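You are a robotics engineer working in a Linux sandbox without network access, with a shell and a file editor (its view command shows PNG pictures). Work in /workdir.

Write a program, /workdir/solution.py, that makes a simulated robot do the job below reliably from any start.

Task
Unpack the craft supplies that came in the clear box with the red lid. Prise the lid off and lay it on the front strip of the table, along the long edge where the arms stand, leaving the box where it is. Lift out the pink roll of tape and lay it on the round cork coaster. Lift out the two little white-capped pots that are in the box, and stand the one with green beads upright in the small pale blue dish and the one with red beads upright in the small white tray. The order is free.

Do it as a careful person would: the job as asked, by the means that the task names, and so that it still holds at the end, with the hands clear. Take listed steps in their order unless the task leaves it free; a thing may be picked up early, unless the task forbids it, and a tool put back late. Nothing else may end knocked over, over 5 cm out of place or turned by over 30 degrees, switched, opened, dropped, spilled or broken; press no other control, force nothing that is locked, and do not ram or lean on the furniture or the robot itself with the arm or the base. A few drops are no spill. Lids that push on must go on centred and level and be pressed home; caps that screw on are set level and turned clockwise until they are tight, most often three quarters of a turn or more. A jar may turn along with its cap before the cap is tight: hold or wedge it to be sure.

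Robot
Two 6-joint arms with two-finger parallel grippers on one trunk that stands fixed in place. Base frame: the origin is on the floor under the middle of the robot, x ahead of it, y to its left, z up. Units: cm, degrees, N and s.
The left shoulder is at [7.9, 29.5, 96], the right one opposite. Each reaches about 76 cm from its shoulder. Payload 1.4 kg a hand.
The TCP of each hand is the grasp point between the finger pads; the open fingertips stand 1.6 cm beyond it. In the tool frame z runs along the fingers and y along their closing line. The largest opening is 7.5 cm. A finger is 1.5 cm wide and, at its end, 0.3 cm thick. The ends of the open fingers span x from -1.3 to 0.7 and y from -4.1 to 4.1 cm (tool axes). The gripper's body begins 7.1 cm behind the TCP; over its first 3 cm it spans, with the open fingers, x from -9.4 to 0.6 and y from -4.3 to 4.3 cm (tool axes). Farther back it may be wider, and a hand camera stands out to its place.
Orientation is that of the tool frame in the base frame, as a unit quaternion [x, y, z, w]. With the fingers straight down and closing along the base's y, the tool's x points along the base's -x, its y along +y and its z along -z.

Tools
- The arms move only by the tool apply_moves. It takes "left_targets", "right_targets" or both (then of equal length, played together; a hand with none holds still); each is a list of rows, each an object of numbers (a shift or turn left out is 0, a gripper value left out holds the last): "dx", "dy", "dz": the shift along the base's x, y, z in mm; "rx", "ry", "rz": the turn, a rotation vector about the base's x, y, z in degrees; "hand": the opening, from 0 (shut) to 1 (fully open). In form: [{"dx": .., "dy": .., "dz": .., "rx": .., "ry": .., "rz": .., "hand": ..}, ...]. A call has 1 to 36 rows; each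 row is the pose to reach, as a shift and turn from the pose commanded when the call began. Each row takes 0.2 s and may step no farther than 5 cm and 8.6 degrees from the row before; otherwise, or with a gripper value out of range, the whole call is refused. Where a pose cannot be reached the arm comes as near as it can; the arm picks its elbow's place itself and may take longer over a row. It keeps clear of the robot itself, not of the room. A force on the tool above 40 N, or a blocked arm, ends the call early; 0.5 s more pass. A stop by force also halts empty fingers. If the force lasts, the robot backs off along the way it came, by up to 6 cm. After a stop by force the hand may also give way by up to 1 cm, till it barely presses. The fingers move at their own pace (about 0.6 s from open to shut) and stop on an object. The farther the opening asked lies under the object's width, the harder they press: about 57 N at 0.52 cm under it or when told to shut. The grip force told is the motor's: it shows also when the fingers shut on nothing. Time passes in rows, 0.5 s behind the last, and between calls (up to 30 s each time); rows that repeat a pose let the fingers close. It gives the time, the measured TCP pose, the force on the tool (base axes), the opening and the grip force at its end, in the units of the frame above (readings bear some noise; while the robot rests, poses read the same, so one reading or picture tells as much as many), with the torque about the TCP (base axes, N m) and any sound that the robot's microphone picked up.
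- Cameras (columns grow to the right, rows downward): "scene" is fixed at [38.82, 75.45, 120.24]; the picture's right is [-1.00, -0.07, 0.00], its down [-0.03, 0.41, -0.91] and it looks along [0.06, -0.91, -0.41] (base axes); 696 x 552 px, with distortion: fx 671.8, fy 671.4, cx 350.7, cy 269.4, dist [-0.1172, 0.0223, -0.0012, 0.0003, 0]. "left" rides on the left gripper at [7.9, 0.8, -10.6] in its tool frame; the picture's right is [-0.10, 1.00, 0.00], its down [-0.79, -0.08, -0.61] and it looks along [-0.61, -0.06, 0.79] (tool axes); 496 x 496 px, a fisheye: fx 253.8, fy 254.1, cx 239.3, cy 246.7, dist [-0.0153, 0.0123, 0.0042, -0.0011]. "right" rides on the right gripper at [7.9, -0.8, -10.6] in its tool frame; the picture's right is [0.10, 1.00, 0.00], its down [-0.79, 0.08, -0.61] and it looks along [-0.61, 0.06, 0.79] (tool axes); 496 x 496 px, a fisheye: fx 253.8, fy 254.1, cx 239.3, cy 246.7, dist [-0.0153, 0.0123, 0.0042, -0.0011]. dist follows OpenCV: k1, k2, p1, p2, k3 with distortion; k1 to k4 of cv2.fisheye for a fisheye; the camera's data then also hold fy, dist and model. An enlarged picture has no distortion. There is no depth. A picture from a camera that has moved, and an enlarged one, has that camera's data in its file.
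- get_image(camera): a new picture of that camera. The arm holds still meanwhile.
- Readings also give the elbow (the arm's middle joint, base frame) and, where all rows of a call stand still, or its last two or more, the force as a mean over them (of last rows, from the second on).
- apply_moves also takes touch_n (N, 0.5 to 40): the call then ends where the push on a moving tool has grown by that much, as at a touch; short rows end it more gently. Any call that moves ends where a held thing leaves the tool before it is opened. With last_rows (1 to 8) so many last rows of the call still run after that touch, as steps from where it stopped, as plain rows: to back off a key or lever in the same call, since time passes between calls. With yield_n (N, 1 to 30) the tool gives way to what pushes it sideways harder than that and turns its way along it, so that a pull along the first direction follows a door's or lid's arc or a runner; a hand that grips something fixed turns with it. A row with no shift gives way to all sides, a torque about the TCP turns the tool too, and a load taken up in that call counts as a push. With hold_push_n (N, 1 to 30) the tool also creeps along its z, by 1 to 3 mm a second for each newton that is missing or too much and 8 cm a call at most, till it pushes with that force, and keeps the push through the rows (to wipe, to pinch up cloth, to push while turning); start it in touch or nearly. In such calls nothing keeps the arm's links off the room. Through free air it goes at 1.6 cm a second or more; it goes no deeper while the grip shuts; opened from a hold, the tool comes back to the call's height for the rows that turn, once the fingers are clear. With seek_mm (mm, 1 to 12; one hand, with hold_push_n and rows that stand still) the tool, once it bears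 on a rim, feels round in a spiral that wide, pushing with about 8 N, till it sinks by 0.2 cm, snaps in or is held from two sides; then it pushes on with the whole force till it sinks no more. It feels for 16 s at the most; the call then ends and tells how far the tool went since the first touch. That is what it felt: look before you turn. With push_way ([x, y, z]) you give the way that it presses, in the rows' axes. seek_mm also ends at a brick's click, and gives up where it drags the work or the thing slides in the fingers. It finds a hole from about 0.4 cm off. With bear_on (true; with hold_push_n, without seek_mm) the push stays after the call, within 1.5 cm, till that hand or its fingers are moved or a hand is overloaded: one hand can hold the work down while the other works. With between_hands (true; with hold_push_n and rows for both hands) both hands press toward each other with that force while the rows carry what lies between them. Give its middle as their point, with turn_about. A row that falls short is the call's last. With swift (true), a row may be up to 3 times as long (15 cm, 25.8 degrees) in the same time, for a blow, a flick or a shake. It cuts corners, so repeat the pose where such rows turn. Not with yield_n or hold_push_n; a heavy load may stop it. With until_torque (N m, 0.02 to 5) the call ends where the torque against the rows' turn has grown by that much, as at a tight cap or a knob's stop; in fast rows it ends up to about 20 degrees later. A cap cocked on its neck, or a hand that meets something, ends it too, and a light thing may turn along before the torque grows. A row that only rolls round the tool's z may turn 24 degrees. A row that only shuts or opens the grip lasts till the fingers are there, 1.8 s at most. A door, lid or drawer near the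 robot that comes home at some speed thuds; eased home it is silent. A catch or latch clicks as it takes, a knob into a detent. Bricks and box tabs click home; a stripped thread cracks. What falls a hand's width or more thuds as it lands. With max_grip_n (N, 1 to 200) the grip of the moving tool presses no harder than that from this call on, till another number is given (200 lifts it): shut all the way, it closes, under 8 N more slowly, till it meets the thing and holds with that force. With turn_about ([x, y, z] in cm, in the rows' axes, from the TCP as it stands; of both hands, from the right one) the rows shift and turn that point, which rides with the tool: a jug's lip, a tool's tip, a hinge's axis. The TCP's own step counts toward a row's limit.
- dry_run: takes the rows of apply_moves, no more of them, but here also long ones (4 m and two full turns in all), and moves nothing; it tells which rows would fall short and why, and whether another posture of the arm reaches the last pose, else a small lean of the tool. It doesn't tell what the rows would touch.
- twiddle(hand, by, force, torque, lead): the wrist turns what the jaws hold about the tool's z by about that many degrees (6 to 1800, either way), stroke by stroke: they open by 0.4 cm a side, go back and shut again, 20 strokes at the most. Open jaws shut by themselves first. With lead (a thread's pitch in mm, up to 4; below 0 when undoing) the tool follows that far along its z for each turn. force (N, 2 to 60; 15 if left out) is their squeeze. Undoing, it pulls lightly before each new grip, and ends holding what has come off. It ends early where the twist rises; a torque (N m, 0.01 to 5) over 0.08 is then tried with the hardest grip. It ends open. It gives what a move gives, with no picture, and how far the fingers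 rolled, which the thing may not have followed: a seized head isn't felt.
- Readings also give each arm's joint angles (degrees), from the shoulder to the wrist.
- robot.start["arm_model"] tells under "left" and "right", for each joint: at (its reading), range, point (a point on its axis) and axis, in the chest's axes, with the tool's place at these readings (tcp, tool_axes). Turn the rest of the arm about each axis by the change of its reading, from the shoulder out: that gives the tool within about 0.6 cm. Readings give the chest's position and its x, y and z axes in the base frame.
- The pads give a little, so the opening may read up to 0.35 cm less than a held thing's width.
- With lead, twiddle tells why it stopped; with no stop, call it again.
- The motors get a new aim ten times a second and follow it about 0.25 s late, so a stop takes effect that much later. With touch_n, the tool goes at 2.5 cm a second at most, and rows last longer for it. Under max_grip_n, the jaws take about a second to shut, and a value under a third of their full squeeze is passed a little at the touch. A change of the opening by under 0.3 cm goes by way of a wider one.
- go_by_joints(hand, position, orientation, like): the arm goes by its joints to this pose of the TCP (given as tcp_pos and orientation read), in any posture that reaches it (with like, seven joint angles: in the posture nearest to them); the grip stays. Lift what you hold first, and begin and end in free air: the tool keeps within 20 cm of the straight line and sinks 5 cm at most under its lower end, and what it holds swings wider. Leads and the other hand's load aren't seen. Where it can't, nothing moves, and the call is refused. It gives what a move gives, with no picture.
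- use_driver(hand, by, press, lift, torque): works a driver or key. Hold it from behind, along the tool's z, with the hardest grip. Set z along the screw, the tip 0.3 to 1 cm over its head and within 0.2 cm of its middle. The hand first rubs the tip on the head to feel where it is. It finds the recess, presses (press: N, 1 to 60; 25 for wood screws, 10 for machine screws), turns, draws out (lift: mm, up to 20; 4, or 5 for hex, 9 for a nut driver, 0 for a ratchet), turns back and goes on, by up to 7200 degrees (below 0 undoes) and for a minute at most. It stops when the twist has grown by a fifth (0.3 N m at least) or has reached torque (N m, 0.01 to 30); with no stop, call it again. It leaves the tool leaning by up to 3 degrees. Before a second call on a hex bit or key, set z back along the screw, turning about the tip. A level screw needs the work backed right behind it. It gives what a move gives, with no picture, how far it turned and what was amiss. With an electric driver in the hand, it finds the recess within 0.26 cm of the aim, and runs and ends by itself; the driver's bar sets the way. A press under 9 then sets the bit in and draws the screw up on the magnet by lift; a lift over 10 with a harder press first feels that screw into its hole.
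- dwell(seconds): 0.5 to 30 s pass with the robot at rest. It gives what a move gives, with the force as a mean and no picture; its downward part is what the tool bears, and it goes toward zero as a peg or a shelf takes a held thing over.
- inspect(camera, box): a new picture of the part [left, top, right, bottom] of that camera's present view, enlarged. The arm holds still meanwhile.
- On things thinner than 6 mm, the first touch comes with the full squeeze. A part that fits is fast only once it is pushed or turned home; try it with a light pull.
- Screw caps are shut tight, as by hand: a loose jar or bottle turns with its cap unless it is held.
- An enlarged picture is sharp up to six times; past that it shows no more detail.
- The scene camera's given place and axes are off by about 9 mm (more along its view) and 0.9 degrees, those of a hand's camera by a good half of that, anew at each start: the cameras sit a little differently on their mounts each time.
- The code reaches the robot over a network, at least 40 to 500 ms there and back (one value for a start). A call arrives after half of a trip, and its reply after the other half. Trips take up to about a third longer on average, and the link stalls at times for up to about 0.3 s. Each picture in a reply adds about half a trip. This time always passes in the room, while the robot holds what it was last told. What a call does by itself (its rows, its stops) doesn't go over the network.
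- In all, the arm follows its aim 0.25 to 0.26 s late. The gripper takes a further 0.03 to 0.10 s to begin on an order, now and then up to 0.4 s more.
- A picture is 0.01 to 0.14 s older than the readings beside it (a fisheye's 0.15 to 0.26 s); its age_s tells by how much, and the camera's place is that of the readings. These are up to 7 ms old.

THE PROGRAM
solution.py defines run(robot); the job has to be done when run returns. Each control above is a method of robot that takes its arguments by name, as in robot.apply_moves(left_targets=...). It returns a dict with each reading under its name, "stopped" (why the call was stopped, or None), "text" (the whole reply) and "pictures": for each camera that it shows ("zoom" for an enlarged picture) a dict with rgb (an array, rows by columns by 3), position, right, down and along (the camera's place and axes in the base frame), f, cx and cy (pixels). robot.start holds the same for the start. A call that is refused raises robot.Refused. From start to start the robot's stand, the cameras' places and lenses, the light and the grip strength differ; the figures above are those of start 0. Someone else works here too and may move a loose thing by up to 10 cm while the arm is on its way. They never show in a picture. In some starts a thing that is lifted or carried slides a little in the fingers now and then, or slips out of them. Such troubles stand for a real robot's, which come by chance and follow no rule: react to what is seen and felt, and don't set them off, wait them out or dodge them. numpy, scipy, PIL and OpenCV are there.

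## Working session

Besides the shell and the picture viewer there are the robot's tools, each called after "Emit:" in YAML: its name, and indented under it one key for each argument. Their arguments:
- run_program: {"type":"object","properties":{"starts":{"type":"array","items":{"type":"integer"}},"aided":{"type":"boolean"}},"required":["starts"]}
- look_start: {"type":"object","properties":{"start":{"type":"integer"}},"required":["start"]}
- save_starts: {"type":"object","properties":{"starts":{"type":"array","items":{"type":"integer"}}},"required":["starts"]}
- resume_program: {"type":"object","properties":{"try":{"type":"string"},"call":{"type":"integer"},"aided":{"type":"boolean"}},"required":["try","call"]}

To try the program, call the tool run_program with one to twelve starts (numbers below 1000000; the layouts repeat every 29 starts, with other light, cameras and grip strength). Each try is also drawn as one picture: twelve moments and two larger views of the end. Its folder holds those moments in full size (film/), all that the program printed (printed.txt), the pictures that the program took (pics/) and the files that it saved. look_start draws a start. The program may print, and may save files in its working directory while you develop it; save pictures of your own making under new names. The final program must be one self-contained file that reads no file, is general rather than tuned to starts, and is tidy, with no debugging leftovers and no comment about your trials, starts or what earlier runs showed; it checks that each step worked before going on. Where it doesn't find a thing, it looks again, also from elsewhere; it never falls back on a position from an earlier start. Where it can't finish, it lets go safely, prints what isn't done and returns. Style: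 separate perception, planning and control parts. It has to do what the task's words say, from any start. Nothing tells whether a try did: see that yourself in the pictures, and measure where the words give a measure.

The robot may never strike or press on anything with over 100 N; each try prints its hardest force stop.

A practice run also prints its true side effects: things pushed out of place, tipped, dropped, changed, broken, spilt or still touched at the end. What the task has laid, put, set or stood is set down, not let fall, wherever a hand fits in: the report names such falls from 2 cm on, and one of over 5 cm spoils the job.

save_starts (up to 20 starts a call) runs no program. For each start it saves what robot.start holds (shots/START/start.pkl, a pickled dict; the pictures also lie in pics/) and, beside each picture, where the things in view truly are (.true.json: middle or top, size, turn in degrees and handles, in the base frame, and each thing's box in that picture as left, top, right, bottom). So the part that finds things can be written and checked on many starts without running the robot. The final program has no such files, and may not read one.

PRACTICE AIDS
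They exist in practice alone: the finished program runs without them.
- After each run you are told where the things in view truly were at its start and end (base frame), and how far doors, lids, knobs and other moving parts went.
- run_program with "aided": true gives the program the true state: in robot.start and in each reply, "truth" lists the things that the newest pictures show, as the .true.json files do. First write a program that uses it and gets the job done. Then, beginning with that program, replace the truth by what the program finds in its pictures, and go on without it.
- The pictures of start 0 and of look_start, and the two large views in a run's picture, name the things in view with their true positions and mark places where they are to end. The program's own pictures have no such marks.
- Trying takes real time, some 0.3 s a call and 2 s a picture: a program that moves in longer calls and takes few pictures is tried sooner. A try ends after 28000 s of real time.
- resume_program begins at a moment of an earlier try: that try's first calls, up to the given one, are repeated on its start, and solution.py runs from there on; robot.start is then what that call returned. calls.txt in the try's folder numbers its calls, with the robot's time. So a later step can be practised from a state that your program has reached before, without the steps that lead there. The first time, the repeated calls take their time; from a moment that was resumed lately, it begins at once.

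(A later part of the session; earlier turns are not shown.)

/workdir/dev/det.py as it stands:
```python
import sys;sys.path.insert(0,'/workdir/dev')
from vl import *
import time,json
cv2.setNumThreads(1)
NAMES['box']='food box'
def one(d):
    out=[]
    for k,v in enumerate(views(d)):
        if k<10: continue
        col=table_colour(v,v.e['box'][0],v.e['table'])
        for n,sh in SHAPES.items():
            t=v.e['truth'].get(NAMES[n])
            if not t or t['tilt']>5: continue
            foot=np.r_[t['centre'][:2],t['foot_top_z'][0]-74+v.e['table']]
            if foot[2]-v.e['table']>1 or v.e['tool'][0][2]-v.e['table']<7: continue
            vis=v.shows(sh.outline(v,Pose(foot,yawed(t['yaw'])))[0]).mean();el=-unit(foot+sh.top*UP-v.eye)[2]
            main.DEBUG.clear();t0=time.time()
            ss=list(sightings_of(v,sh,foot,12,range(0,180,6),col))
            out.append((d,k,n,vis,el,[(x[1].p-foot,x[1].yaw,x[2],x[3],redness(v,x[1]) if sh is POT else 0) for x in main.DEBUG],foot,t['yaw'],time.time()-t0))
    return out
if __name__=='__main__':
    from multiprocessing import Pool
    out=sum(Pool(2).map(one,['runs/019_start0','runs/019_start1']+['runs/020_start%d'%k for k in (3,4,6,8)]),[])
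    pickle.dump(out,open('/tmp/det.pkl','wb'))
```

```bash
cd /workdir && cat src/5_job.py
```

```text
# ======================================================================================
# The job
# ======================================================================================

class Trouble(Exception):
    """A step did not work."""


TITLES = {"red": "pot of red beads", "green": "pot of green beads", "tape": "roll of tape"}


class Worker:
    """Moves that both halves of the job use."""

    TRAVEL_HEIGHT = 12.0             # of the tool over the table: a held pot then clears the box

    def __init__(self, rig, scene):
        self.rig, self.arms, self.scene = rig, rig.arms, scene

    def persist(self, troubles):
        """Take step after step till nothing is left to do or too many have gone wrong."""
        for _ in range(troubles + 6):
            try:
                if not self.step():
                    return
            except (Trouble, self.rig.robot.Refused) as trouble:
                print("A step failed:", trouble)
                for arm in self.arms:
                    with suppress(Trouble, self.rig.robot.Refused):
                        self.rise(arm)
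                troubles -= 1
                if not troubles:
                    return

    def clear_hands(self):
        for arm in self.arms:
            with suppress(Trouble, self.rig.robot.Refused):
                self.rest(arm)

    def move_both(self, goals, **options):
        stopped = self.rig.move(goals, **options)
        if stopped:
            raise Trouble(stopped)

    def move(self, arm, goal, **options):
        self.move_both({arm: goal}, **options)

    def rise(self, arm):
        missing = self.scene.table + self.TRAVEL_HEIGHT - arm.pose.p[2]
        if missing > 0.8:
            self.move(arm, arm.pose.raised(missing), step=1.5)

    def travel(self, arm, goal, opening=None, step=2.5, exact=False):
        """With the other arm out of the way: up, over the things on the table, and down."""
        for other in self.arms:
            if other is not arm:
                self.rest(other)
        if apart(arm.pose.p, goal.p) > 2.5 or np.linalg.norm(arm.pose.twist_to(goal)[3:]) > 15:
            self.rise(arm)
            missing = self.scene.table + self.TRAVEL_HEIGHT - goal.p[2]
            if missing > 0.8:
                self.move(arm, goal.raised(missing), step=step, opening=opening)
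        self.move(arm, goal, step=step, opening=opening, exact=exact)

    def rest(self, arm):
        if apart(arm.pose.p, rest_pose(arm).p) > 4:
            self.rise(arm)
            self.move(arm, rest_pose(arm))

    def set_down(self, arm, goal):
        """Sink slowly a little past the goal, so that the load is borne, and stop pressing."""
        self.move(arm, goal.raised(-0.4), step=0.4, touching=True)
        note("set", arm.pose.p - goal.p)
        self.move(arm, arm.pose, touching=True)

    def lookouts(self, near, arms):
        """Bring a hand's camera over a place, then over others round it, one after another."""
        for offset in ([0, 0, 0], [14, 4, 0], [10, -14, 0], [10, 18, 0], [-4, -18, 0], [-4, 18, 0]):
            target = np.r_[near[:2], self.scene.table] + offset
            for arm in sorted(arms, key=lambda arm: apart(arm.shoulder, target)):
                pose = lookout(arm, target, 17)
                if pose:
                    self.travel(arm, pose)
                    yield arm
                    break


class LidWork(Worker):
    """Prises the lid off and lays it on the front strip."""

    def __init__(self, rig, scene):
        super().__init__(rig, scene)
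        self.edge = None
        self.pushes = [22, 25, 28, 28]

    @property
    def lid(self):
        return self.scene["lid"]

    @property
    def loose(self):
        """The lid pops as it comes loose, and snaps if it is pressed home again."""
        return [sound for sound in self.rig.sounds if sound in ("pop", "snap")][-1:] == ["pop"]

    def see(self, arm):
        """A view in which the lid was found, or None."""
        view = self.rig.look(arm)
        seen = self.scene.see_lid(arm, view, self.loose)
        note("look", arm.name, ["lid"] * seen)
        return view if seen else None

    def search(self):
        for arm in self.lookouts(self.lid.p, self.arms):
            view = self.see(arm)
            if view:
                return view
        raise Trouble("the lid is nowhere to be seen")

    def levers(self, out, up, pitch):
        return {arm: lever_pose(arm, self.lid, out, up, pitch) for arm in self.arms}

    def close_in(self):
        """Bring both hands beside the lid by stages, fingers toward it, and look at each stage."""
        for arm in self.arms:
            self.rise(arm)
        for out, up in ((10, 8), (8, 3.2), (6.5, 1.2)):
            aim, above = self.lid, self.levers(10, 8, 45)
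            self.move_both(self.levers(out, up, 10), opening=PRISE_OPENING)
            seen = [self.see(arm) for arm in self.arms]
            if up < 8 and not (all(seen) and apart(self.lid.p, aim.p) < 2.5):
                self.move_both(above)
                self.search()
                raise Trouble("the lid was not where it was expected")

    def prise(self):
        """Set a fingertip of each hand against the box's wall under the lid's edge, and tip the
        hands up: the fingers lever the lid off while their tips hold the box down between them."""
        self.close_in()
        lid, push = self.lid, self.pushes.pop(0) if len(self.pushes) > 1 else self.pushes[0]
        drift = dict.fromkeys(self.arms, 0.0)

        def tips():
            return np.array([lid.inv() @ (arm.pose @ lever_tip(arm)) for arm in self.arms])

        def press(shares, pitches):
            commands = {}
            for arm in self.arms:
                path = [lever_pose(arm, lid @ Pose([-share * drift[arm], 0, 0]), BOX_WALL, PRISE_LEVEL, pitch)
                        for share, pitch in zip(shares, pitches)]
                forces = [lid.R @ [0, -arm.side * push * share, -PRISE_WEIGHT * share ** 2] for share in shares]
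                commands[arm] = arm.commands(path, [(force, lever_tip(arm)) for force in forces])
            stopped = self.rig.play(commands)
            note("press", pitches[-1], stopped, tips().ravel(), self.rig.sounds)
            return stopped

        pitch, ramp = 10, np.linspace(0, 1, 7)[1:]
        try:
            self.move_both(self.levers(5.6, -1.5, pitch), exact=True)
            self.move_both(self.levers(4.5, -1.5, pitch), step=0.4, touching=True)
            self.move_both(self.levers(4.3, PRISE_LEVEL, pitch), step=0.3, touching=True)
            note("under", tips().ravel())
            stopped = press(ramp, [pitch] * 6)
            set_at = tips()
            while pitch < (41 if self.loose else 48) and not stopped and np.ptp((tips() - set_at)[:, 2]) < 0.9:
                for arm, tip in zip(self.arms, tips()):
                    drift[arm] += 0.7 * tip[0]
                stopped = press([1] * 6, pitch + 7.8 * ramp)
                pitch += 7.8
            if not stopped:
                press(1 - ramp, [pitch] * 6)
        finally:
            self.rig.move(self.levers(6.5, -1.0, pitch), step=0.3)
            self.move_both(self.levers(10, 8, 45))

    def find_spot(self, grasp):
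        """Look at the table's front edge, and choose a free place along it."""
        arm = grasp.arm
        for back, aside in ((9, 13), (5, 20), (14, 16)):
            over = self.scene["box"].p + [-back, aside * arm.side, 16]
            self.travel(arm, tool_at(over, pointing(0, 5)), grasp.opening)
            view = self.see(arm) or self.rig.look(arm)
            self.edge = find_front_edge(view, self.scene["box"].p, self.scene.table) or self.edge
            for spot in lid_spots(self.edge, grasp) if self.edge else []:
                if is_bare(view, spot.raised(-LID_LYING), LID_HALF[:2] + 1.2):
                    return spot
        raise Trouble("no free place was seen on the table's front strip")

    def lift(self):
        """Pinch the lid's rim and lift it. Returns the grasp and where the lid is to go."""
        grasp = plan_lid_grasp(self.arms, self.lid)
        if grasp is None:
            raise Trouble("the lid is out of reach")
        arm, spot = grasp.arm, self.find_spot(grasp)
        for height in (5, 1.5):
            aim = self.lid
            self.travel(arm, (aim @ grasp.hold).raised(height), grasp.opening, exact=height < 2)
            seen = self.see(arm)
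            if not seen:
                self.search()
            if not seen or apart(self.lid.p, aim.p) > 2.5:
                raise Trouble("the lid was not where it was expected")
        pose = self.lid @ grasp.hold
        self.move(arm, pose.raised(0.9), exact=True)
        self.move(arm, pose.raised(-0.15), step=0.4, touching=True)
        note("lid down", arm.pose.p - pose.p)
        self.rig.grip(arm, 0)
        note("lid grip", arm.opening, self.rig.sounds)
        if not self.loose or not 0.7 < arm.opening < 1.6:
            self.rig.grip(arm, grasp.opening)
            raise Trouble("the lid's rim was missed" if self.loose else "the lid snapped home again")
        self.move(arm, pose.raised(2.8), step=0.4)
        return grasp, spot

    def lay(self):
        grasp, spot = self.lift()
        arm, pose = grasp.arm, spot @ grasp.hold
        try:
            if self.scene.lid_on_box:
                self.move(arm, (self.lid @ Pose([0, 13 * arm.side, 2.8])) @ grasp.hold, step=1.5)
            self.move(arm, pose.raised(2.2), step=1.5)
            self.move(arm, pose.raised(1.0), step=1)
            self.set_down(arm, pose.raised(-0.2))
        finally:
            self.scene.put("lid", grasp.foot, LID_LYING, [1, 1, 5])
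            self.rig.grip(arm, grasp.opening)
        self.move(arm, arm.pose.raised(7), step=1.5)
        if not self.see(arm):
            self.search()
        note("lid laid", self.edge.inv() @ self.lid.p)

    def undone(self):
        laid = not self.scene.lid_on_box and self.edge and LID_HALF[1] < (self.edge.inv() @ self.lid.p)[0] < LID_HALF[1] + 5
        return [] if laid else ["lid on the front strip"]

    def step(self):
        if not self.undone():
            return False
        if self.scene.lid_on_box and not self.loose:
            self.prise()
            if not self.loose:
                raise Trouble("the lid has not come loose")
        else:
            self.lay()
        return True


class Unpacking(Worker):
    """Takes the pots and the tape out of the box and sets them down at their places."""

    def __init__(self, rig, scene):
        super().__init__(rig, scene)
        self.held = None             # the name of what is in a hand, and the grasp
        self.unsure = set(SHAPES) - {"box"}      # what has to be seen (again) before it counts
        self.beads_seen = False
        self.tries = dict.fromkeys(PLACES, 0)

    def look(self, arm, wanted=()):
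        view, name = self.rig.look(arm), None
        if self.held:
            name, grasp = self.held
            view.hide(grasp.foot @ body_of(name, 0.4))
        first = not all(pot in self.scene for pot in POTS)
        seen = self.scene.update(arm, view, wanted, name)
        note("look", arm.name, sorted(seen))
        self.unsure -= seen
        if first and set(POTS) <= seen:
            green, red = (beads(view, self.scene[pot].p, self.scene.colour(view))[0] for pot in POTS)
            if green > red:
                self.scene.swap_pots()
        return seen

    def survey(self, names):
        """Look from above, and then from elsewhere, till all these things have been seen."""
        missing = set(names)
        near = np.mean([self.scene[name if name in self.scene else "box"].p for name in names], axis=0)
        for arm in self.lookouts(near, [self.held[1].arm] if self.held else self.arms):
            missing -= self.look(arm, missing)
            if not missing:
                return
        raise Trouble("not seen: " + ", ".join(sorted(missing)))

    def approach(self, name, plan, heights):
        """Come down over a thing by stages, looking at each, and follow it if it has been moved.
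        The hand's shadow may hide a pot's cap at the last stage."""
        for _ in range(4):
            grasp = plan()
            if grasp is None:
                raise Trouble(f"no way to reach the {name}")
            note("plan", name, grasp.arm.name, grasp.yaw, np.degrees(np.arccos(-grasp.hold.R[2, 2])))
            for height in heights:
                aim, first = self.scene.floor(self.scene[name].p), height == heights[0]
                self.travel(grasp.arm, grasp.at(aim).raised(height), None if self.held else grasp.opening, exact=not first)
                seen = name in self.look(grasp.arm, [name] if first else [])
                if not seen and (first or name not in POTS):
                    self.survey([name])
                    break
                if apart(self.scene[name].p, aim) > (1.8 if first else 1.0):
                    break
            else:
                return grasp
        raise Trouble(f"could not settle over the {name}")

    def pick_up(self, name):
        low = 3.8 if name in POTS else 7.2
        own = [PLACES[name]]
        either = [PLACES[pot] for pot in POTS] if name in POTS and not self.beads_seen else own
        grasp = self.approach(name, lambda: plan_grasp(self.arms, name, either, self.scene)
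                              or plan_grasp(self.arms, name, own, self.scene), (low + 4, low))
        arm, pose = grasp.arm, grasp.at(self.scene[name].p)
        self.move(arm, pose.raised(low), exact=True)
        self.move(arm, pose, step=0.8, touching=True)
        note("down", arm.pose.p - pose.p, "room", room(grasp, self.scene[name].p, name, self.scene))
        if arm.pose.p[2] - pose.p[2] > 0.9:
            raise Trouble(f"the fingers met something on their way down to the {name}")
        self.rig.grip(arm, 0, 14)
        note("grip", arm.opening)
        self.held = name, replace(grasp, hold=Pose(self.scene[name].p, yawed(grasp.yaw)).inv() @ Pose(arm.pose.p, pose.R))
        if not self.holding:
            raise Trouble(f"the fingers missed the {name}")
        self.move(arm, arm.pose.raised(self.scene.table + 7.6 - self.scene[name].p[2]), step=1, exact=True)

    @property
    def holding(self):
        name, grasp = self.held
        return 2.4 < grasp.arm.opening < 3.4 if name in POTS else 0.4 < grasp.arm.opening < 1.5

    def check_beads(self):
        """Through the box's wall the beads' colour is faint, but in the hand it is plain."""
        name, grasp = self.held
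        view = self.rig.look(grasp.arm)
        redness = beads(view, grasp.foot.p, self.scene.colour(view))[0]
        note("beads", name, redness)
        seen = "red" if redness > 0.11 else "green"
        self.beads_seen = True
        if seen != name:
            self.scene.swap_pots()
            self.held = seen, grasp

    def put_down(self):
        name, grasp = self.held
        place = PLACES[name]
        grasp = self.approach(place, lambda: plan_release(grasp, name, self.scene.floor(self.scene[place].p), self.scene), (7.3, 3))
        foot = self.scene.floor(self.scene[place].p)
        self.move(grasp.arm, grasp.at(foot).raised(1.3), step=1, exact=True)
        if not self.holding:
            raise Trouble(f"the {name} has slipped from the fingers")
        note("over", name, place)
        self.set_down(grasp.arm, grasp.at(foot))
        self.let_go()
        self.look(grasp.arm)

    def let_go(self):
        """Open the fingers and rise. Should the thing cling to a finger, strip it off on its floor."""
        (name, grasp), arm = self.held, self.held[1].arm
        foot, pose = grasp.foot, arm.pose
        self.scene.put(name, foot, self.scene.level(foot.p), [0.5, 0.5, 0])
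        self.held = None
        self.unsure.add(name)
        self.rig.grip(arm, grasp.opening + 0.6 * (name in POTS))
        for depth in (1.0, 1.5, 2.0):
            before, body = self.rig.look(arm), grasp.foot @ body_of(name)
            self.move(arm, pose.raised(1.8), step=0.6, touching=True)
            alike = likeness(before, self.rig.look(arm), body)
            note("cling", alike, arm.pose.p - pose.p)
            if alike < 0.75:
                break
            self.move(arm, pose.raised(-depth), step=0.4, touching=True)
        self.move(arm, pose.raised(8), step=1.5)

    def put_back(self):
        """Set the held thing down where it was taken from, or just let go if it is lost."""
        name, grasp = self.held
        if self.holding:
            self.travel(grasp.arm, grasp.at(self.scene[name].p).raised(7.3))
            self.look(grasp.arm)
            for height in (7.3, 1.3):
                self.move(grasp.arm, grasp.at(self.scene[name].p).raised(height), step=1, exact=True)
            self.set_down(grasp.arm, grasp.at(self.scene[name].p))
            self.let_go()
        else:
            self.held = None
            self.rig.grip(grasp.arm, grasp.opening)

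    def transfer(self, name):
        self.tries[name] += 1
        try:
            self.pick_up(name)
            if name in POTS:
                self.check_beads()
            self.put_down()
        except Trouble:
            self.unsure |= set(PLACES)
            raise
        finally:
            if self.held:
                self.put_back()

    def in_place(self, name):
        return not {name, PLACES[name]} & self.unsure and self.scene.holder(self.scene[name].p) == PLACES[name]

    def undone(self):
        return [f"{TITLES[name]} at the {place}" for name, place in PLACES.items() if not self.in_place(name)]

    def step(self):
        """Move the next thing. After the last one, all are looked at once more."""
        if self.unsure:
            with suppress(Trouble):
                self.survey(self.unsure)
        ready = [name for name in PLACES if not self.in_place(name) and not {name, PLACES[name]} & self.unsure]
        if ready:
            self.transfer(min(ready, key=self.tries.get))
            if all(self.scene.holder(self.scene[name].p) == PLACES[name] for name in PLACES if name in self.scene):
                self.unsure = set(SHAPES) - {"box"}
        elif self.unsure:
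            raise Trouble("not seen: " + ", ".join(sorted(self.unsure)))
        return bool(ready)


def first_sight(rig):
    """Calibrate the hands' cameras and find the lid on its box, from elsewhere if need be.
    Returns the scene, or None."""
    pictures = rig.robot.start["pictures"]
    for arm in rig.arms:
        mount, error = fit_camera_mount(pictures[arm.name], arm.reading, arm.opening)
        note("mount", mount.p, error)
        arm.mount = mount if error < 0.6 else Pose()
    shoulder = rig.arms[0].shoulder[2]
    for ahead, aside in ((10, -8), (18, 8), (0, 5), (0, 0)):
        views = [View(pictures["scene"])] + [arm.view(pictures[arm.name]) for arm in rig.arms]
        lids = [lid.pose for lid in (find_lid_below(view, shoulder) for view in views) if lid]
        if lids:
            scene = Scene(rig.belief, Pose(np.median([lid.p for lid in lids], axis=0), lids[-1].R))
            for arm in rig.arms:
                scene.see_lid(arm, arm.view(pictures[arm.name]), loose=False)
            return scene
        rig.move({arm: Pose(rest_pose(arm).p + [ahead, aside * arm.side, 0], pointing(0, 15)) for arm in rig.arms})
        pictures = {camera: rig.picture(camera) for camera in ("scene", *SIDES)}
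    return None


def run(robot):
    rig = Rig(robot)
    scene = first_sight(rig)
    if scene is None:
        print("Nothing is done: the box with the red lid was not found.")
        return
    note("hook", rig, scene)
    lid_work, unpacking = LidWork(rig, scene), Unpacking(rig, scene)
    lid_work.persist(8)
    if not scene.lid_on_box:
        unpacking.persist(10)
    unpacking.clear_hands()
    left = lid_work.undone() + unpacking.undone()
    print("Not done: " + ", ".join(left) if left else "All is done.")
```

```bash
cd /workdir && cat dev/aided.py dev/wrapper.py dev/ed.py dev/show.py dev/vl.py; cat solution.py | head -20
```

```text
import main,pickle,traceback,time
from main import *
np.set_printoptions(precision=2,suppress=True,linewidth=200)
NAMES=dict(green='pot of green drills',red='pot of red drills',tape='roll of washi tape',dish='small glazed dish',tray='white drill tray',coaster='round cork coaster',box='food box',lid='lid')
SHORT={v:k for k,v in NAMES.items()}
def f1(a):return '['+' '.join('%.1f'%x for x in np.ravel(a))+']'
class Log:
    def __init__(s,robot):
        s.truth={t['name']:t for t in robot.start.get('truth') or []};s.log=[];s.moves=[];s.lines=[];s.t=0;s.chi=[];s.told=dict(s.truth);s.scene=None
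    def hook(s,rig,scene):
        take=rig.take;s.rig,s.scene=rig,scene;s.note('start',scene['lid'].p,'table',scene.table,s.chi);s.chi=[]
        def take2(r):
            s.t=r.get('time',s.t)
            for t in r.get('truth') or []:
                n=t['name'];o=s.told.setdefault(n,t)
                if n in SHORT and (np.linalg.norm(np.subtract(o['centre'],t['centre']))>.45 or abs(o['tilt']-t['tilt'])>4) and (t['foot_top_z'][0]<74.8 or t['tilt']>8):
                    s.note('   TRUE',SHORT[n],t['centre'],'%d'%t['yaw'],t['tilt']);s.told[n]=t
                s.truth[n]=t
            ex=[l for l in r['text'].split('\n') if l and not l.startswith(('left_','right_','time','chest','left joints allow','right joints allow','heard: pop','stops so far','stopped'))]
            if (ex and not r.get('pictures')) or r['stopped']:s.note('TXT',r['stopped'],ex)
            return take(r)
        def look2(arm):
            pic=rig.picture(arm.name);v=arm.view(pic);s.before=arm.pose;s.arm=arm
            s.log.append(dict(cam=arm.name,png=cv2.imencode('.png',pic['rgb'])[1],pic={k:x for k,x in pic.items() if k!='rgb'},pose=(v.pose.p,v.pose.R),tool=(arm.pose.p,arm.pose.R),read=(arm.reading.p,arm.reading.R),opening=arm.opening,truth=dict(s.truth),table=scene.table,box=(scene['box'].p,scene['box'].R),things={n:(scene[n].p,scene[n].R) for n in scene.levels},line=len(s.lines),belief=pickle.dumps((rig.belief,scene.levels))))
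            return v
        move=rig.move
        def move2(goals,**o):
            r=move(goals,**o)
            for arm,g in goals.items():
                d=arm.pose.p-g.p;e=rotvec(arm.pose.R@g.R.T)
                line=('MOVE',arm.name[0],'goal',f1(g.p),'off',d,e.round(0),'cmd-read',f1(arm.commanded.p-arm.reading.p),'q',arm.q.round(0),'sag',f1(arm.sag),r or '')
                s.moves.append('%3.0fs '%s.t+' '.join(map(str,line)))
                if np.linalg.norm(d)>1.8 or np.linalg.norm(e)>12: s.note(*line)
            return r
        rig.take=take2;rig.look=look2;rig.move=move2
    def note(s,*a):
        if a[0]=='hook': return s.hook(*a[1:])
        if a[0]=='chi': s.chi.append('%s%.0f%s'%(a[1][:2],a[2],'/%.0f'%a[3] if a[2]>15 else ''));return
        if a[0]=='look':
            s.log[-1]['after']=(s.arm.pose.p,s.arm.pose.R)
            err=[s.scene[n].p[:2]-s.truth[NAMES[n]]['centre'][:2] for n in a[2] if NAMES[n] in s.truth]
            a=('look',a[1][0],' '.join(s.chi),'fix',f1(s.before.twist_to(s.arm.pose)),'err',f1(np.mean(err,0)) if err else '','+-%.1f'%np.abs(err-np.mean(err,0)).max() if err else '','z%.1f'%(s.scene.table-74));s.chi=[]
        if a[0]=='over': s.pair=a[1:]
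        if a[0] in('over','set','cling') and s.truth and getattr(s,'pair',None):
            t,p=(s.truth[NAMES[n]] for n in s.pair);a+=('| true',np.subtract(t['centre'],p['centre'])[:2],t['foot_top_z'][0],t['tilt'])
        s.lines.append('%3.0fs v%d '%(s.t,len(s.log)-1)+' '.join('%.2f'%x if isinstance(x,float) else str(x) for x in a))
    def dump(s):
        pickle.dump(s.log,open('views.pkl','wb'));open('moves.txt','w').write('\n'.join(s.moves)+'\n');open('notes.txt','w').write('\n'.join(s.lines)+'\n')
def run(robot,job=None):
    L=Log(robot);main.note=L.note
    def pr(*a):L.note('PRINT',*a);print(*a)
    main.print=pr
    try:(job or main.run)(robot)
    except Exception:pr(traceback.format_exc()[-600:])
    L.dump()
import sys;sys.path.insert(0,'/workdir/dev')
from aided import run
def sub(path,old,new,count=1):
    path='/workdir/src/'+path;s=open(path).read();assert old in s,(path,old[:70]);open(path,'w').write(s.replace(old,new,count))
def cut(path,start,end,new):
    path='/workdir/src/'+path;s=open(path).read();i=s.index(start);j=s.index(end,i) if end else len(s);open(path,'w').write(s[:i]+new+s[j:])
from det import *
# usage: show.py cols scale run:view ...
ims=[];C={}
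for a in sys.argv[3:]:
    d,ks=a.split(':');d='runs/'+d;vs=C.setdefault(d,views(d))
    for k in map(int,ks.split(',')):
        im=bgr(vs[k]);cv2.putText(im,d[5:]+' v%d'%k,(5,20),0,.6,(0,255,255),2);ims.append(im)
mont(ims,'/tmp/m.png',int(sys.argv[1]),float(sys.argv[2]))
import sys;sys.path[:0]=['/workdir/dev','/workdir']
from aided import *
from mont import mont
def views(d):
    out=[]
    for e in pickle.load(open(d+'/views.pkl','rb')):
        v=View(dict(e['pic'],rgb=cv2.imdecode(e['png'],1)));v.pose=Pose(*e['pose']);v.hide_gripper(Pose(*e['tool']),e['opening']);v.e=e;out.append(v)
    return out
def bgr(v,g=.8):return (255*(v.rgb[:,:,::-1]/255)**g).astype(np.uint8).copy()
import sys;sys.path.insert(0,'/workdir/dev')
from aided import run
```

Emit:
run_program:
  starts: [101,102,104]
  aided: true

```text
start 101: the program ran to its end; ended at 563 s after 280 calls; force stops 0; side effects: none; picture: runs/029_start101/film.png
truly, at the start (base frame, cm): food box middle [46.0, 2.0, 77.0], turned 0.0 degrees; roll of washi tape middle [41.5, 2.0, 75.1], turned -90.0 degrees; round cork coaster middle [58.0, -10.0, 74.2], turned -90.0 degrees; pot of green drills middle [46.2, 2.0, 76.6], turned -90.0 degrees; small glazed dish middle [60.2, 2.2, 74.8], turned -90.0 degrees; pot of red drills middle [50.8, 2.0, 76.6], turned -90.0 degrees; white drill tray middle [62.0, 13.5, 74.5], turned -96.0 degrees; lid middle [46.0, 2.0, 79.9], turned 0.0 degrees; pink drill pen middle [57.0, 12.5, 74.6], turned -87.0 degrees; multi-placer of the pink drill pen middle [57.3, 6.5, 74.4], turned -87.0 degrees; lid of the clear wax pot middle [59.8, 24.0, 75.4], turned -90.0 degrees; piece of pink wax middle [59.8, 24.0, 74.8], turned -40.0 degrees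; clear wax pot middle [59.8, 24.0, 74.7], turned -90.0 degrees; blue drill pen middle [58.5, -30.0, 74.6], turned -102.0 degrees; lid of the clear wax pot middle [61.5, 28.5, 75.4], turned -90.0 degrees; piece of pink wax middle [61.5, 28.5, 74.8], turned -65.0 degrees
truly, at the end (base frame, cm): food box middle [46.4, 1.8, 77.0], turned 0.0 degrees; roll of washi tape middle [41.9, 1.8, 75.1], turned -90.0 degrees; round cork coaster middle [58.0, -10.0, 74.2], turned -90.0 degrees; pot of green drills middle [46.7, 1.8, 76.6], turned -90.0 degrees; small glazed dish middle [60.2, 2.2, 74.8], turned -90.0 degrees; pot of red drills middle [51.3, 1.8, 76.6], turned -90.0 degrees; white drill tray middle [62.0, 13.5, 74.5], turned -96.0 degrees; blue drill pen middle [58.5, -30.0, 74.6], turned -102.0 degrees; lid middle [46.5, 1.7, 80.1], turned 0.0 degrees; lid of the clear wax pot middle [59.8, 24.0, 75.4], turned -90.0 degrees; piece of pink wax middle [59.8, 24.0, 74.8], turned -40.0 degrees; clear wax pot middle [59.8, 24.0, 74.7], turned -90.0 degrees; lid of the clear wax pot middle [61.5, 28.5, 75.4], turned -90.0 degrees; piece of pink wax middle [61.5, 28.5, 74.8], turned -65.0 degrees; clear wax pot middle [61.5, 28.5, 74.7], turned -90.0 degrees; green drill tray middle [60.0, -42.0, 74.5], turned -82.0 degrees
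truly, parts that move: upper arm of the tweezers turns from 0 (shut) to 3 (open) degrees: -0 at the start, -0 to -0 on the way, -0 at the end
A step failed: the lid was not where it was expected
A step failed: the lid was not where it was expected
A step failed: the lid was not where it was expected
A step failed: the lid was not where it was expected
A step failed: the lid was not where it was expected
A step failed: not seen: green, red, tape
A step failed: not seen: green, red, tape
A step failed: not seen: green, red, tape
A step failed: not seen: green, red, tape
A step failed: not seen: green, red, tape
A step failed: not seen: green, red, tape
A step failed: not seen: green, red, tape
A step failed: not seen: green, red, tape
A step failed: not seen: green, red, tape
A step failed: not seen: green, red, tape
Not done: pot of red beads at the tray, pot of green beads at the dish, roll of tape at the coaster

start 102: the program ran to its end; ended at 277 s after 168 calls; force stops 0; side effects: none; picture: runs/029_start102/film.png
truly, at the start (base frame, cm): food box middle [41.0, -3.0, 77.0], turned 0.0 degrees; roll of washi tape middle [36.5, -3.0, 75.1], turned -90.0 degrees; round cork coaster middle [53.0, -15.0, 74.2], turned -90.0 degrees; pot of green drills middle [41.2, -3.0, 76.6], turned -90.0 degrees; small glazed dish middle [55.2, -2.8, 74.8], turned -90.0 degrees; pot of red drills middle [45.8, -3.0, 76.6], turned -90.0 degrees; white drill tray middle [57.0, 8.5, 74.5], turned -96.0 degrees; lid middle [41.0, -3.0, 79.9], turned 0.0 degrees; pink drill pen middle [52.0, 7.5, 74.6], turned -87.0 degrees; lid of the clear wax pot middle [54.8, 19.0, 75.4], turned -90.0 degrees; piece of pink wax middle [54.8, 19.0, 74.8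], turned -40.0 degrees; clear wax pot middle [54.8, 19.0, 74.7], turned -90.0 degrees; blue drill pen middle [53.5, -35.0, 74.6], turned -102.0 degrees; lid of the clear wax pot middle [56.5, 23.5, 75.4], turned -90.0 degrees; piece of pink wax middle [56.5, 23.5, 74.8], turned -65.0 degrees; clear wax pot middle [56.5, 23.5, 74.7], turned -90.0 degrees
truly, at the end (base frame, cm): food box middle [41.2, -2.7, 77.0], turned 0.0 degrees; roll of washi tape middle [53.2, -15.2, 75.2], turned -165.0 degrees; round cork coaster middle [53.0, -14.9, 74.2], turned -90.0 degrees; pot of green drills middle [54.8, -2.1, 76.6], turned -97.0 degrees; small glazed dish middle [55.2, -2.8, 74.8], turned -90.0 degrees; pot of red drills middle [57.4, 8.3, 76.5], turned -114.0 degrees; white drill tray middle [57.1, 8.5, 74.5], turned -96.0 degrees; lid middle [31.8, -21.8, 75.3], turned 90.0 degrees; blue drill pen middle [53.5, -35.0, 74.6], turned -102.0 degrees; multi-placer of the blue drill pen middle [52.2, -40.9, 74.4], turned -102.0 degrees; lid of the clear wax pot middle [56.5, 23.5, 75.4], turned -90.0 degrees; lid of the clear wax pot middle [54.8, 19.0, 75.4], turned -90.0 degrees; piece of pink wax middle [56.5, 23.5, 74.8], turned -65.0 degrees; clear wax pot middle [56.5, 23.5, 74.7], turned -90.0 degrees; piece of pink wax middle [54.8, 19.0, 74.8], turned -40.0 degrees; clear wax pot middle [54.8, 19.0, 74.7], turned -90.0 degrees
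truly, parts that move: upper arm of the tweezers turns from 0 (shut) to 3 (open) degrees: -0 at the start, -0 to -0 on the way, -0 at the end
All is done.

start 104: the program ran to its end; ended at 293 s after 168 calls; force stops 0; side effects: none; picture: runs/029_start104/film.png
truly, at the start (base frame, cm): food box middle [41.0, 2.0, 77.0], turned 0.0 degrees; roll of washi tape middle [36.5, 2.0, 75.1], turned -90.0 degrees; round cork coaster middle [53.0, -10.0, 74.2], turned -90.0 degrees; pot of green drills middle [41.2, 2.0, 76.6], turned -90.0 degrees; small glazed dish middle [55.2, 2.2, 74.8], turned -90.0 degrees; pot of red drills middle [45.8, 2.0, 76.6], turned -90.0 degrees; white drill tray middle [57.0, 13.5, 74.5], turned -96.0 degrees; lid middle [41.0, 2.0, 79.9], turned 0.0 degrees; pink drill pen middle [52.0, 12.5, 74.6], turned -87.0 degrees; lid of the clear wax pot middle [54.8, 24.0, 75.4], turned -90.0 degrees; piece of pink wax middle [54.8, 24.0, 74.8], turned -40.0 degrees; clear wax pot middle [54.8, 24.0, 74.7], turned -90.0 degrees; multi-placer of the pink drill pen middle [52.3, 6.5, 74.4], turned -87.0 degrees; lid of the clear wax pot middle [56.5, 28.5, 75.4], turned -90.0 degrees; piece of pink wax middle [56.5, 28.5, 74.8], turned -65.0 degrees; clear wax pot middle [56.5, 28.5, 74.7], turned -90.0 degrees
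truly, at the end (base frame, cm): food box middle [41.6, 1.8, 77.0], turned 0.0 degrees; roll of washi tape middle [52.9, -10.0, 75.2], turned -156.0 degrees; round cork coaster middle [53.0, -10.0, 74.2], turned -90.0 degrees; pot of green drills middle [55.5, 2.4, 76.6], turned -111.0 degrees; small glazed dish middle [55.2, 2.2, 74.8], turned -90.0 degrees; pot of red drills middle [57.3, 13.3, 76.5], turned -121.0 degrees; white drill tray middle [57.1, 13.5, 74.5], turned -96.0 degrees; lid middle [31.3, 21.3, 75.3], turned -89.0 degrees; multi-placer of the blue drill pen middle [52.2, -35.9, 74.4], turned -102.0 degrees; blue drill pen middle [53.5, -30.0, 74.6], turned -102.0 degrees; lid of the clear wax pot middle [54.8, 24.0, 75.4], turned -90.0 degrees; piece of pink wax middle [54.8, 24.0, 74.8], turned -40.0 degrees; blue flat-backed gem middle [54.1, -42.0, 74.4], turned -90.0 degrees; clear wax pot middle [54.8, 24.0, 74.7], turned -90.0 degrees; lid of the clear wax pot middle [56.5, 28.5, 75.4], turned -90.0 degrees; piece of pink wax middle [56.5, 28.5, 74.8], turned -65.0 degrees
truly, parts that move: upper arm of the tweezers turns from 0 (shut) to 3 (open) degrees: -0 at the start, -0 to -0 on the way, -0 at the end
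All is done.
```

```bash
cd /workdir && head -90 runs/029_start101/notes.txt | cut -c1-200
```

```text
  0s v-1 mount [ 0.46  0.29 -0.2 ] 0.12
  0s v-1 mount [-0.4   0.    0.46] 0.14
  0s v-1 start [46.37  2.65 79.39] table 73.44 ['li2', 'li1']
  7s v0 look l li3 fix [0.0 0.8 -0.2 -0.9 -0.0 -0.0] err [0.4 0.6] +-0.0 z-0.4
  7s v1 look r li2 fix [0.3 0.3 -0.4 -0.5 0.3 -0.8] err [0.4 0.5] +-0.0 z-0.3
 11s v2 look l li3 fix [0.0 0.2 -0.1 -0.2 0.4 -0.2] err [0.3 0.5] +-0.0 z-0.3
 11s v3 look r li3 fix [0.2 -0.0 -0.1 0.1 0.1 -0.1] err [0.4 0.5] +-0.0 z-0.2
 14s v4 look l li3 fix [-0.1 0.2 0.0 0.1 0.2 -0.1] err [0.4 0.5] +-0.0 z-0.3
 14s v5 look r li0 fix [0.0 -0.0 -0.0 -0.0 0.0 -0.1] err [0.4 0.5] +-0.0 z-0.3
 22s v5 under [-0.08  4.42 -1.25 -0.2  -4.4  -1.39]
 24s v5 press 10 None [-0.24  4.02 -1.19 -0.41 -3.88 -1.38] []
 26s v5 press 17.80 None [-0.13  3.85 -1.1  -0.29 -3.95 -1.33] []
 28s v5    TRUE box [46.5, 1.6, 77.0] 0 0
 28s v5    TRUE tape [42.0, 1.6, 75.1] -90 0
 28s v5    TRUE green [46.7, 1.6, 76.6] -90 0
 28s v5    TRUE red [51.3, 1.6, 76.6] -90 0
 28s v5 press 25.60 None [ 0.18  3.81 -1.07  0.09 -3.91 -1.29] []
 29s v5 press 33.40 None [ 0.2   3.74 -1.12  0.13 -3.86 -1.29] ['pop']
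 31s v5 press 41.20 None [ 0.31  3.55 -1.13  0.32 -3.89 -1.87] ['pop']
 33s v5 press 41.20 None [ 0.22  4.48 -1.36  0.12 -4.43 -1.51] ['pop']
 46s v6 look l li5 fix [-0.3 -0.1 0.2 -0.1 -0.2 -0.2] err [-0.1 0.8] +-0.0 z-0.3
 50s v7 look l li109/29 fix [-0.1 -0.1 -0.9 -0.5 -0.6 0.4] err [-2.9 2.3] +-0.0 z-0.2
 50s v7 PRINT A step failed: the lid was not where it was expected
 56s v8 look l li128/4 fix [-0.0 0.0 0.2 0.3 -0.1 -0.1] err [0.9 0.5] +-0.0 z-0.2
 61s v9 look l li357/9 fix [0.0 -0.0 0.1 -0.1 -0.2 0.0] err [-5.7 3.7] +-0.0 z-0.2
 61s v9 PRINT A step failed: the lid was not where it was expected
 65s v10 look l li805/47 fix [0.1 0.0 -0.7 2.6 2.6 -0.4] err [3.8 -0.8] +-0.0 z-0.3
 70s v11 look l  fix [0.0 0.0 0.0 0.0 0.0 0.0] err   z-0.3
 72s v11 MOVE l goal [49.6 1.1 92.2] off [ 0.56 -0.25  2.39] [-2. -3. -0.] cmd-read [-0.2 -0.0 -0.9] q [34. 52. 38. 65. 98. 15.] sag [0.1 1.5 -2.1 1.3 0.1 0.0] 
 74s v12 look l li87/4 fix [-0.0 -0.0 0.4 -0.3 -0.4 0.1] err [0.3 1.0] +-0.0 z-0.2
 74s v12 PRINT A step failed: the lid was not where it was expected
 79s v13 look l li7 fix [0.0 -0.0 0.3 -0.5 -0.9 0.1] err [0.3 1.0] +-0.0 z-0.3
 83s v14 look l li127/30 fix [-0.1 -0.0 -0.8 -0.1 -0.6 -0.1] err [-2.4 2.2] +-0.0 z-0.2
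 83s v14 PRINT A step failed: the lid was not where it was expected
 87s v15 look l li156/3 fix [0.0 0.0 0.0 0.4 0.2 -0.0] err [1.6 0.3] +-0.0 z-0.3
 92s v16 look l li510/12 fix [0.0 -0.0 0.2 -0.1 -0.1 0.0] err [-5.9 4.0] +-0.0 z-0.3
 92s v16 PRINT A step failed: the lid was not where it was expected
 96s v17 look l coinf/0 trinf/0 fix [-0.0 -0.0 -0.0 -0.0 0.0 -0.0] err [1.1 0.4] +-0.1 z-0.2
104s v18 look l co3 tr3 diinf/4 fix [-0.1 -0.2 0.2 -0.3 -0.4 0.0] err [0.9 0.7] +-0.1 z-0.2
114s v19 look r co3 di8 fix [0.2 0.2 -0.1 -0.2 -0.2 0.6] err [0.6 0.4] +-0.1 z-0.2
124s v20 implausible tray 37.65 [60.29 14.52 71.34]
124s v20 look l tr111/20 fix [-0.0 0.0 0.3 -0.3 -0.8 -0.0] err [-2.8 0.6] +-0.0 z-0.2
133s v21 look r co0 fix [-0.0 0.0 -0.1 0.2 -0.0 0.0] err [0.6 0.4] +-0.0 z-0.2
141s v22 look l tr63/1 fix [0.0 0.0 0.0 -0.0 0.1 -0.0] err [1.0 0.4] +-0.0 z-0.2
141s v22 PRINT A step failed: not seen: green, red, tape
145s v23 look l co1 tr2 fix [0.2 0.1 0.0 0.3 -0.2 0.1] err [0.7 0.5] +-0.1 z-0.2
150s v24 look l tr1 co3 di3 fix [-0.1 -0.2 -0.0 0.1 0.0 -0.6] err [0.7 0.5] +-0.1 z-0.2
161s v25 look r co2 di5 fix [0.0 0.0 -0.1 -0.1 -0.2 0.1] err [0.6 0.5] +-0.1 z-0.2
171s v26 look l tr1 di5 fix [0.0 0.1 0.0 -0.5 -0.0 0.3] err [0.7 0.5] +-0.0 z-0.2
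179s v27 look r co0 fix [-0.0 0.0 -0.0 0.1 -0.0 0.0] err [0.5 0.5] +-0.0 z-0.2
187s v28 look l tr0 fix [0.0 -0.0 0.1 0.0 -0.2 0.0] err [0.8 0.5] +-0.0 z-0.2
187s v28 PRINT A step failed: not seen: green, red, tape
192s v29 look l  fix [0.0 0.0 0.0 0.0 0.0 0.0] err   z-0.2
197s v30 look l tr1 co3 di6 fix [-0.0 -0.1 -0.0 0.3 -0.2 -0.4] err [0.6 0.5] +-0.1 z-0.2
208s v31 look r co1 di5 fix [0.0 0.0 -0.0 -0.2 -0.2 0.1] err [0.6 0.5] +-0.1 z-0.2
217s v32 look l tr1 di6 fix [0.0 0.1 0.1 -0.6 -0.1 0.4] err [0.7 0.5] +-0.0 z-0.2
226s v33 look r co0 fix [-0.0 -0.0 -0.0 0.2 -0.0 0.0] err [0.5 0.5] +-0.0 z-0.2
234s v34 look l tr1 fix [0.0 -0.0 0.1 0.1 -0.1 -0.0] err [0.7 0.5] +-0.0 z-0.2
234s v34 PRINT A step failed: not seen: green, red, tape
239s v35 look l  fix [0.0 0.0 0.0 0.0 0.0 0.0] err   z-0.2
243s v36 look l co1 tr2 di1 fix [-0.0 -0.1 -0.0 0.5 -0.3 -0.5] err [0.6 0.5] +-0.1 z-0.2
254s v37 look r co1 di4 fix [-0.0 0.0 -0.1 -0.2 -0.2 0.1] err [0.6 0.5] +-0.1 z-0.2
264s v38 look l tr1 di5 fix [0.0 0.1 0.1 -0.5 -0.2 0.5] err [0.7 0.5] +-0.0 z-0.2
272s v39 look r co0 fix [0.0 -0.0 -0.0 0.1 0.0 -0.0] err [0.5 0.5] +-0.0 z-0.2
280s v40 look l tr16/2 fix [0.3 -0.0 0.3 0.0 -1.3 0.2] err [0.6 0.6] +-0.0 z-0.2
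280s v40 PRINT A step failed: not seen: green, red, tape
285s v41 look l tr1 co2 fix [0.1 0.0 -0.2 0.4 0.3 -0.0] err [0.5 0.5] +-0.1 z-0.2
290s v42 look l tr2 co2 di4 fix [-0.2 -0.2 0.0 0.2 0.2 -0.4] err [0.5 0.6] +-0.1 z-0.2
300s v43 look r co1 di4 fix [0.0 0.0 -0.0 -0.1 -0.1 0.1] err [0.5 0.5] +-0.1 z-0.2
310s v44 look l tr1 di4 fix [-0.0 0.1 0.1 -0.5 -0.0 0.3] err [0.6 0.5] +-0.0 z-0.2
319s v45 look r co0 fix [-0.0 -0.0 -0.0 0.1 -0.1 0.0] err [0.4 0.5] +-0.0 z-0.2
326s v46 look l tr16/3 fix [0.3 -0.0 0.3 0.2 -1.3 0.2] err [0.6 0.6] +-0.0 z-0.2
326s v46 PRINT A step failed: not seen: green, red, tape
331s v47 look l tr1 co2 fix [0.1 0.1 -0.2 0.4 0.3 0.1] err [0.4 0.6] +-0.1 z-0.2
336s v48 look l tr1 co2 di5 fix [-0.2 -0.2 0.0 0.1 0.0 -0.4] err [0.5 0.6] +-0.1 z-0.2
346s v49 look r co1 di6 fix [-0.0 0.1 -0.0 -0.2 -0.2 0.1] err [0.4 0.5] +-0.1 z-0.2
356s v50 implausible tray 34.55 [60.42 14.55 71.52]
356s v50 look l tr125/17 fix [-0.0 0.0 0.2 -0.2 -0.7 -0.0] err [-2.6 0.6] +-0.0 z-0.2
365s v51 look r co0 fix [-0.0 -0.0 -0.0 0.1 0.0 -0.0] err [0.4 0.5] +-0.0 z-0.2
373s v52 look l tr25/1 fix [0.0 -0.0 0.0 0.3 0.1 0.0] err [-0.6 0.7] +-0.0 z-0.2
373s v52 PRINT A step failed: not seen: green, red, tape
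378s v53 look l co2 tr5 fix [0.1 0.1 0.0 0.0 -0.1 1.0] err [0.3 0.7] +-0.1 z-0.2
382s v54 look l tr1 co1 di7 fix [-0.1 -0.1 -0.0 0.2 -0.1 -0.6] err [0.4 0.6] +-0.1 z-0.2
393s v55 look r co1 di5 fix [0.0 0.0 -0.0 -0.1 -0.0 0.1] err [0.4 0.6] +-0.1 z-0.2
402s v56 look l  fix [0.0 0.0 0.0 0.0 0.0 0.0] err   z-0.2
411s v57 look r co0 fix [-0.0 -0.0 -0.0 0.1 -0.0 0.0] err [0.4 0.6] +-0.0 z-0.2
419s v58 look l tr8 fix [0.2 -0.0 0.2 -0.0 -0.9 0.3] err [0.3 0.7] +-0.0 z-0.3
419s v58 PRINT A step failed: not seen: green, red, tape
424s v59 look l co1 tr1 fix [0.1 0.1 -0.1 0.2 0.2 0.4] err [0.3 0.6] +-0.1 z-0.3
429s v60 look l tr1 co1 di4 fix [-0.2 -0.1 0.0 0.1 0.1 -0.5] err [0.4 0.6] +-0.1 z-0.3
```

```bash
cd /workdir && cut -c1-190 runs/029_start102/notes.txt
```

```text
  0s v-1 mount [ 0.4  -0.36  0.11] 0.13
  0s v-1 mount [-0.08 -0.66 -0.58] 0.19
  0s v-1 start [41.24 -3.3  79.38] table 73.43 ['li3', 'li12']
  7s v0 look l li1 fix [0.6 -0.1 -0.3 0.2 -0.4 0.1] err [0.0 -0.3] +-0.0 z-0.4
  7s v1 look r li3 fix [0.3 -0.5 -0.5 0.5 -1.9 -0.2] err [0.0 -0.1] +-0.0 z-0.0
 11s v2 look l li4 fix [0.2 0.1 -0.1 0.2 0.2 -0.0] err [0.0 -0.2] +-0.0 z-0.0
 11s v3 look r li1 fix [0.3 0.0 -0.1 -0.0 0.1 -0.1] err [0.1 -0.2] +-0.0 z-0.1
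 14s v4 look l li3 fix [-0.0 0.1 0.0 0.3 0.1 -0.1] err [0.0 -0.2] +-0.0 z-0.1
 14s v5 look r li1 fix [0.0 -0.1 0.0 -0.1 0.0 0.0] err [0.0 -0.2] +-0.0 z-0.1
 20s v5 under [ 0.04  4.57 -1.38 -0.02 -4.54 -1.4 ]
 22s v5 press 10 None [ 0.06  4.05 -1.33 -0.13 -4.11 -1.38] []
 24s v5 press 17.80 None [ 0.06  4.08 -1.25 -0.06 -3.93 -1.32] []
 26s v5 press 25.60 None [ 0.14  4.03 -1.19  0.02 -3.87 -1.29] []
 27s v5 press 33.40 None [ 0.21  3.96 -1.19  0.09 -3.8  -1.26] []
 29s v5 press 41.20 None [ 0.28  3.85 -1.21  0.15 -3.75 -1.29] ['pop']
 31s v5 press 41.20 None [ 0.28  4.56 -1.29  0.   -4.45 -1.26] ['pop']
 44s v6 look r li2 fix [-0.0 -0.1 0.2 -0.0 0.2 0.6] err [-0.0 -0.3] +-0.0 z-0.2
 48s v7 look r li2 fix [0.1 0.1 0.1 0.0 -0.4 0.2] err [-0.1 -0.3] +-0.0 z-0.2
 52s v8 look r li2 fix [-0.1 0.1 0.0 -0.1 -0.2 0.1] err [-0.0 -0.3] +-0.0 z-0.2
 55s v8 lid down [-0.06  0.06  0.21]
 57s v8 lid grip 1.06 ['pop']
 71s v8    TRUE lid [31.9, -21.8, 75.4] 90 3
 71s v8 set [-0.03 -0.13  0.44]
 78s v9 look r li1 fix [0.0 -0.0 0.0 0.1 0.0 0.0] err [0.2 -0.6] +-0.0 z-0.2
 78s v9 lid laid [  7.05 -19.05   1.31]
 85s v10 look r coinf/1 diinf/1 tainf/0 trinf/0 grinf/3 reinf/1 fix [0.0 -0.0 -0.2 -0.4 0.1 0.1] err [0.1 -0.3] +-0.2 z-0.2
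 85s v10 plan red left 0.51 25.00
 99s v11 look l di2 co2 ta1 gr3 re3 fix [-0.1 -0.1 -0.2 1.0 -0.8 -0.1] err [0.1 -0.1] +-0.2 z-0.2
106s v12 look l ta1 re3 gr3 fix [-0.0 -0.1 -0.0 0.6 0.0 -0.0] err [0.1 -0.1] +-0.1 z-0.2
110s v12 down [ 0.08 -0.2   0.31] room 0.69
112s v12 grip 3.05
120s v13 beads red 0.27
120s v13 plan tray left -22.50 25.00
124s v14 look l tr1 di5 fix [-0.1 -0.1 0.4 -0.2 -0.1 -0.2] err [0.1 0.1] +-0.1 z-0.2
131s v15 look l tr2 fix [-0.0 0.1 -0.1 -0.1 0.3 -0.0] err [0.1 0.2] +-0.0 z-0.2
134s v15 over red tray | true [ 0.2 -0.1] 75.40 1
136s v15    TRUE red [57.3, 8.4, 76.5] -114 1
136s v15 set [ 0.12 -0.03  0.11] | true [ 0.2 -0.1] 74.20 1
145s v17 cling -0.13 [ 0.05 -0.05  1.54] | true [ 0.3 -0.2] 74.30 0
149s v18 look l tr0 di1 re3 fix [-0.2 0.0 0.0 0.1 0.1 0.1] err [-0.0 0.2] +-0.1 z-0.2
149s v18 plan green right 30.64 20.00
159s v19 look r ta1 co1 di1 gr1 fix [-0.0 0.0 -0.0 0.0 -0.3 -0.0] err [0.1 0.0] +-0.2 z-0.2
163s v20 look r ta0 gr0 fix [0.0 0.0 0.0 0.0 0.0 -0.0] err [-0.0 -0.1] +-0.1 z-0.2
170s v20 down [-0.04 -0.04  0.18] room 0.79
172s v20 grip 3.02
179s v21 beads green -0.05
179s v21 plan dish right 19.02 20.00
184s v22 look r tr3 di2 co3 fix [-0.2 0.3 -0.1 -0.2 0.1 0.1] err [-0.0 0.1] +-0.1 z-0.2
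190s v23 implausible coaster 55.83 [ 54.11 -15.23  72.76]
190s v23 look r di3 fix [0.1 0.0 0.0 -0.3 0.0 -0.0] err [-0.1 0.1] +-0.0 z-0.2
193s v23 over green dish | true [-0.1 -0.1] 75.40 0
196s v23    TRUE green [55.3, -2.8, 76.6] -102 1
196s v23 set [0.16 0.05 0.01] | true [0.1 0. ] 74.40 1
199s v23    TRUE green [54.8, -2.1, 76.6] -99 0
204s v25 cling -0.12 [0.08 0.07 1.89] | true [-0.4  0.7] 74.40 0
208s v26 look r di2 co1 tr2 re2 gr4 fix [0.1 -0.2 -0.1 0.1 0.4 -0.1] err [0.2 -0.1] +-0.1 z-0.2
208s v26 plan tape right 90.57 15.00
214s v27 look r ta1 di3 tr71/1 gr3 fix [0.1 -0.1 -0.0 -0.5 -0.2 -0.3] err [-0.1 -0.1] +-0.8 z-0.2
221s v28 look r ta1 di4 fix [0.0 0.0 0.1 -0.3 0.1 0.1] err [0.1 -0.3] +-0.1 z-0.2
226s v28 down [-0.03 -0.02  0.08] room 1.45
228s v28    TRUE box [41.5, -2.7, 77.0] -1 0
228s v28 grip 1.01
232s v28 plan coaster right 17.39 15.00
241s v29 look r co2 di3 fix [-0.1 0.4 0.1 0.1 -0.0 -0.0] err [0.2 -0.2] +-0.1 z-0.2
248s v30 look r co1 fix [0.0 -0.0 -0.1 0.2 -0.1 0.0] err [0.3 -0.2] +-0.0 z-0.2
252s v30 over tape coaster | true [ 0.4 -0.1] 76.00 1
254s v30    TRUE tape [53.2, -15.2, 75.3] -165 1
254s v30 set [ 0.08 -0.04 -0.14] | true [ 0.2 -0.2] 74.50 1
263s v32 cling -0.08 [-0.27 -0.1   1.42] | true [ 0.2 -0.3] 74.50 0
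267s v33 look r di0 ta2 co3 fix [-0.0 -0.0 -0.1 0.3 0.0 -0.0] err [0.2 -0.2] +-0.1 z-0.2
273s v34 look r ta1 di2 co3 tr39/1 gr3 re4 fix [0.2 -0.0 -0.1 -0.5 0.1 -0.3] err [0.2 -0.1] +-0.1 z-0.2
277s v34 PRINT All is done.
```

```bash
cd /workdir && python dev/show.py 3 0.8 029_start101:6,7,8,9,11,12
```

```text
(no output)
```

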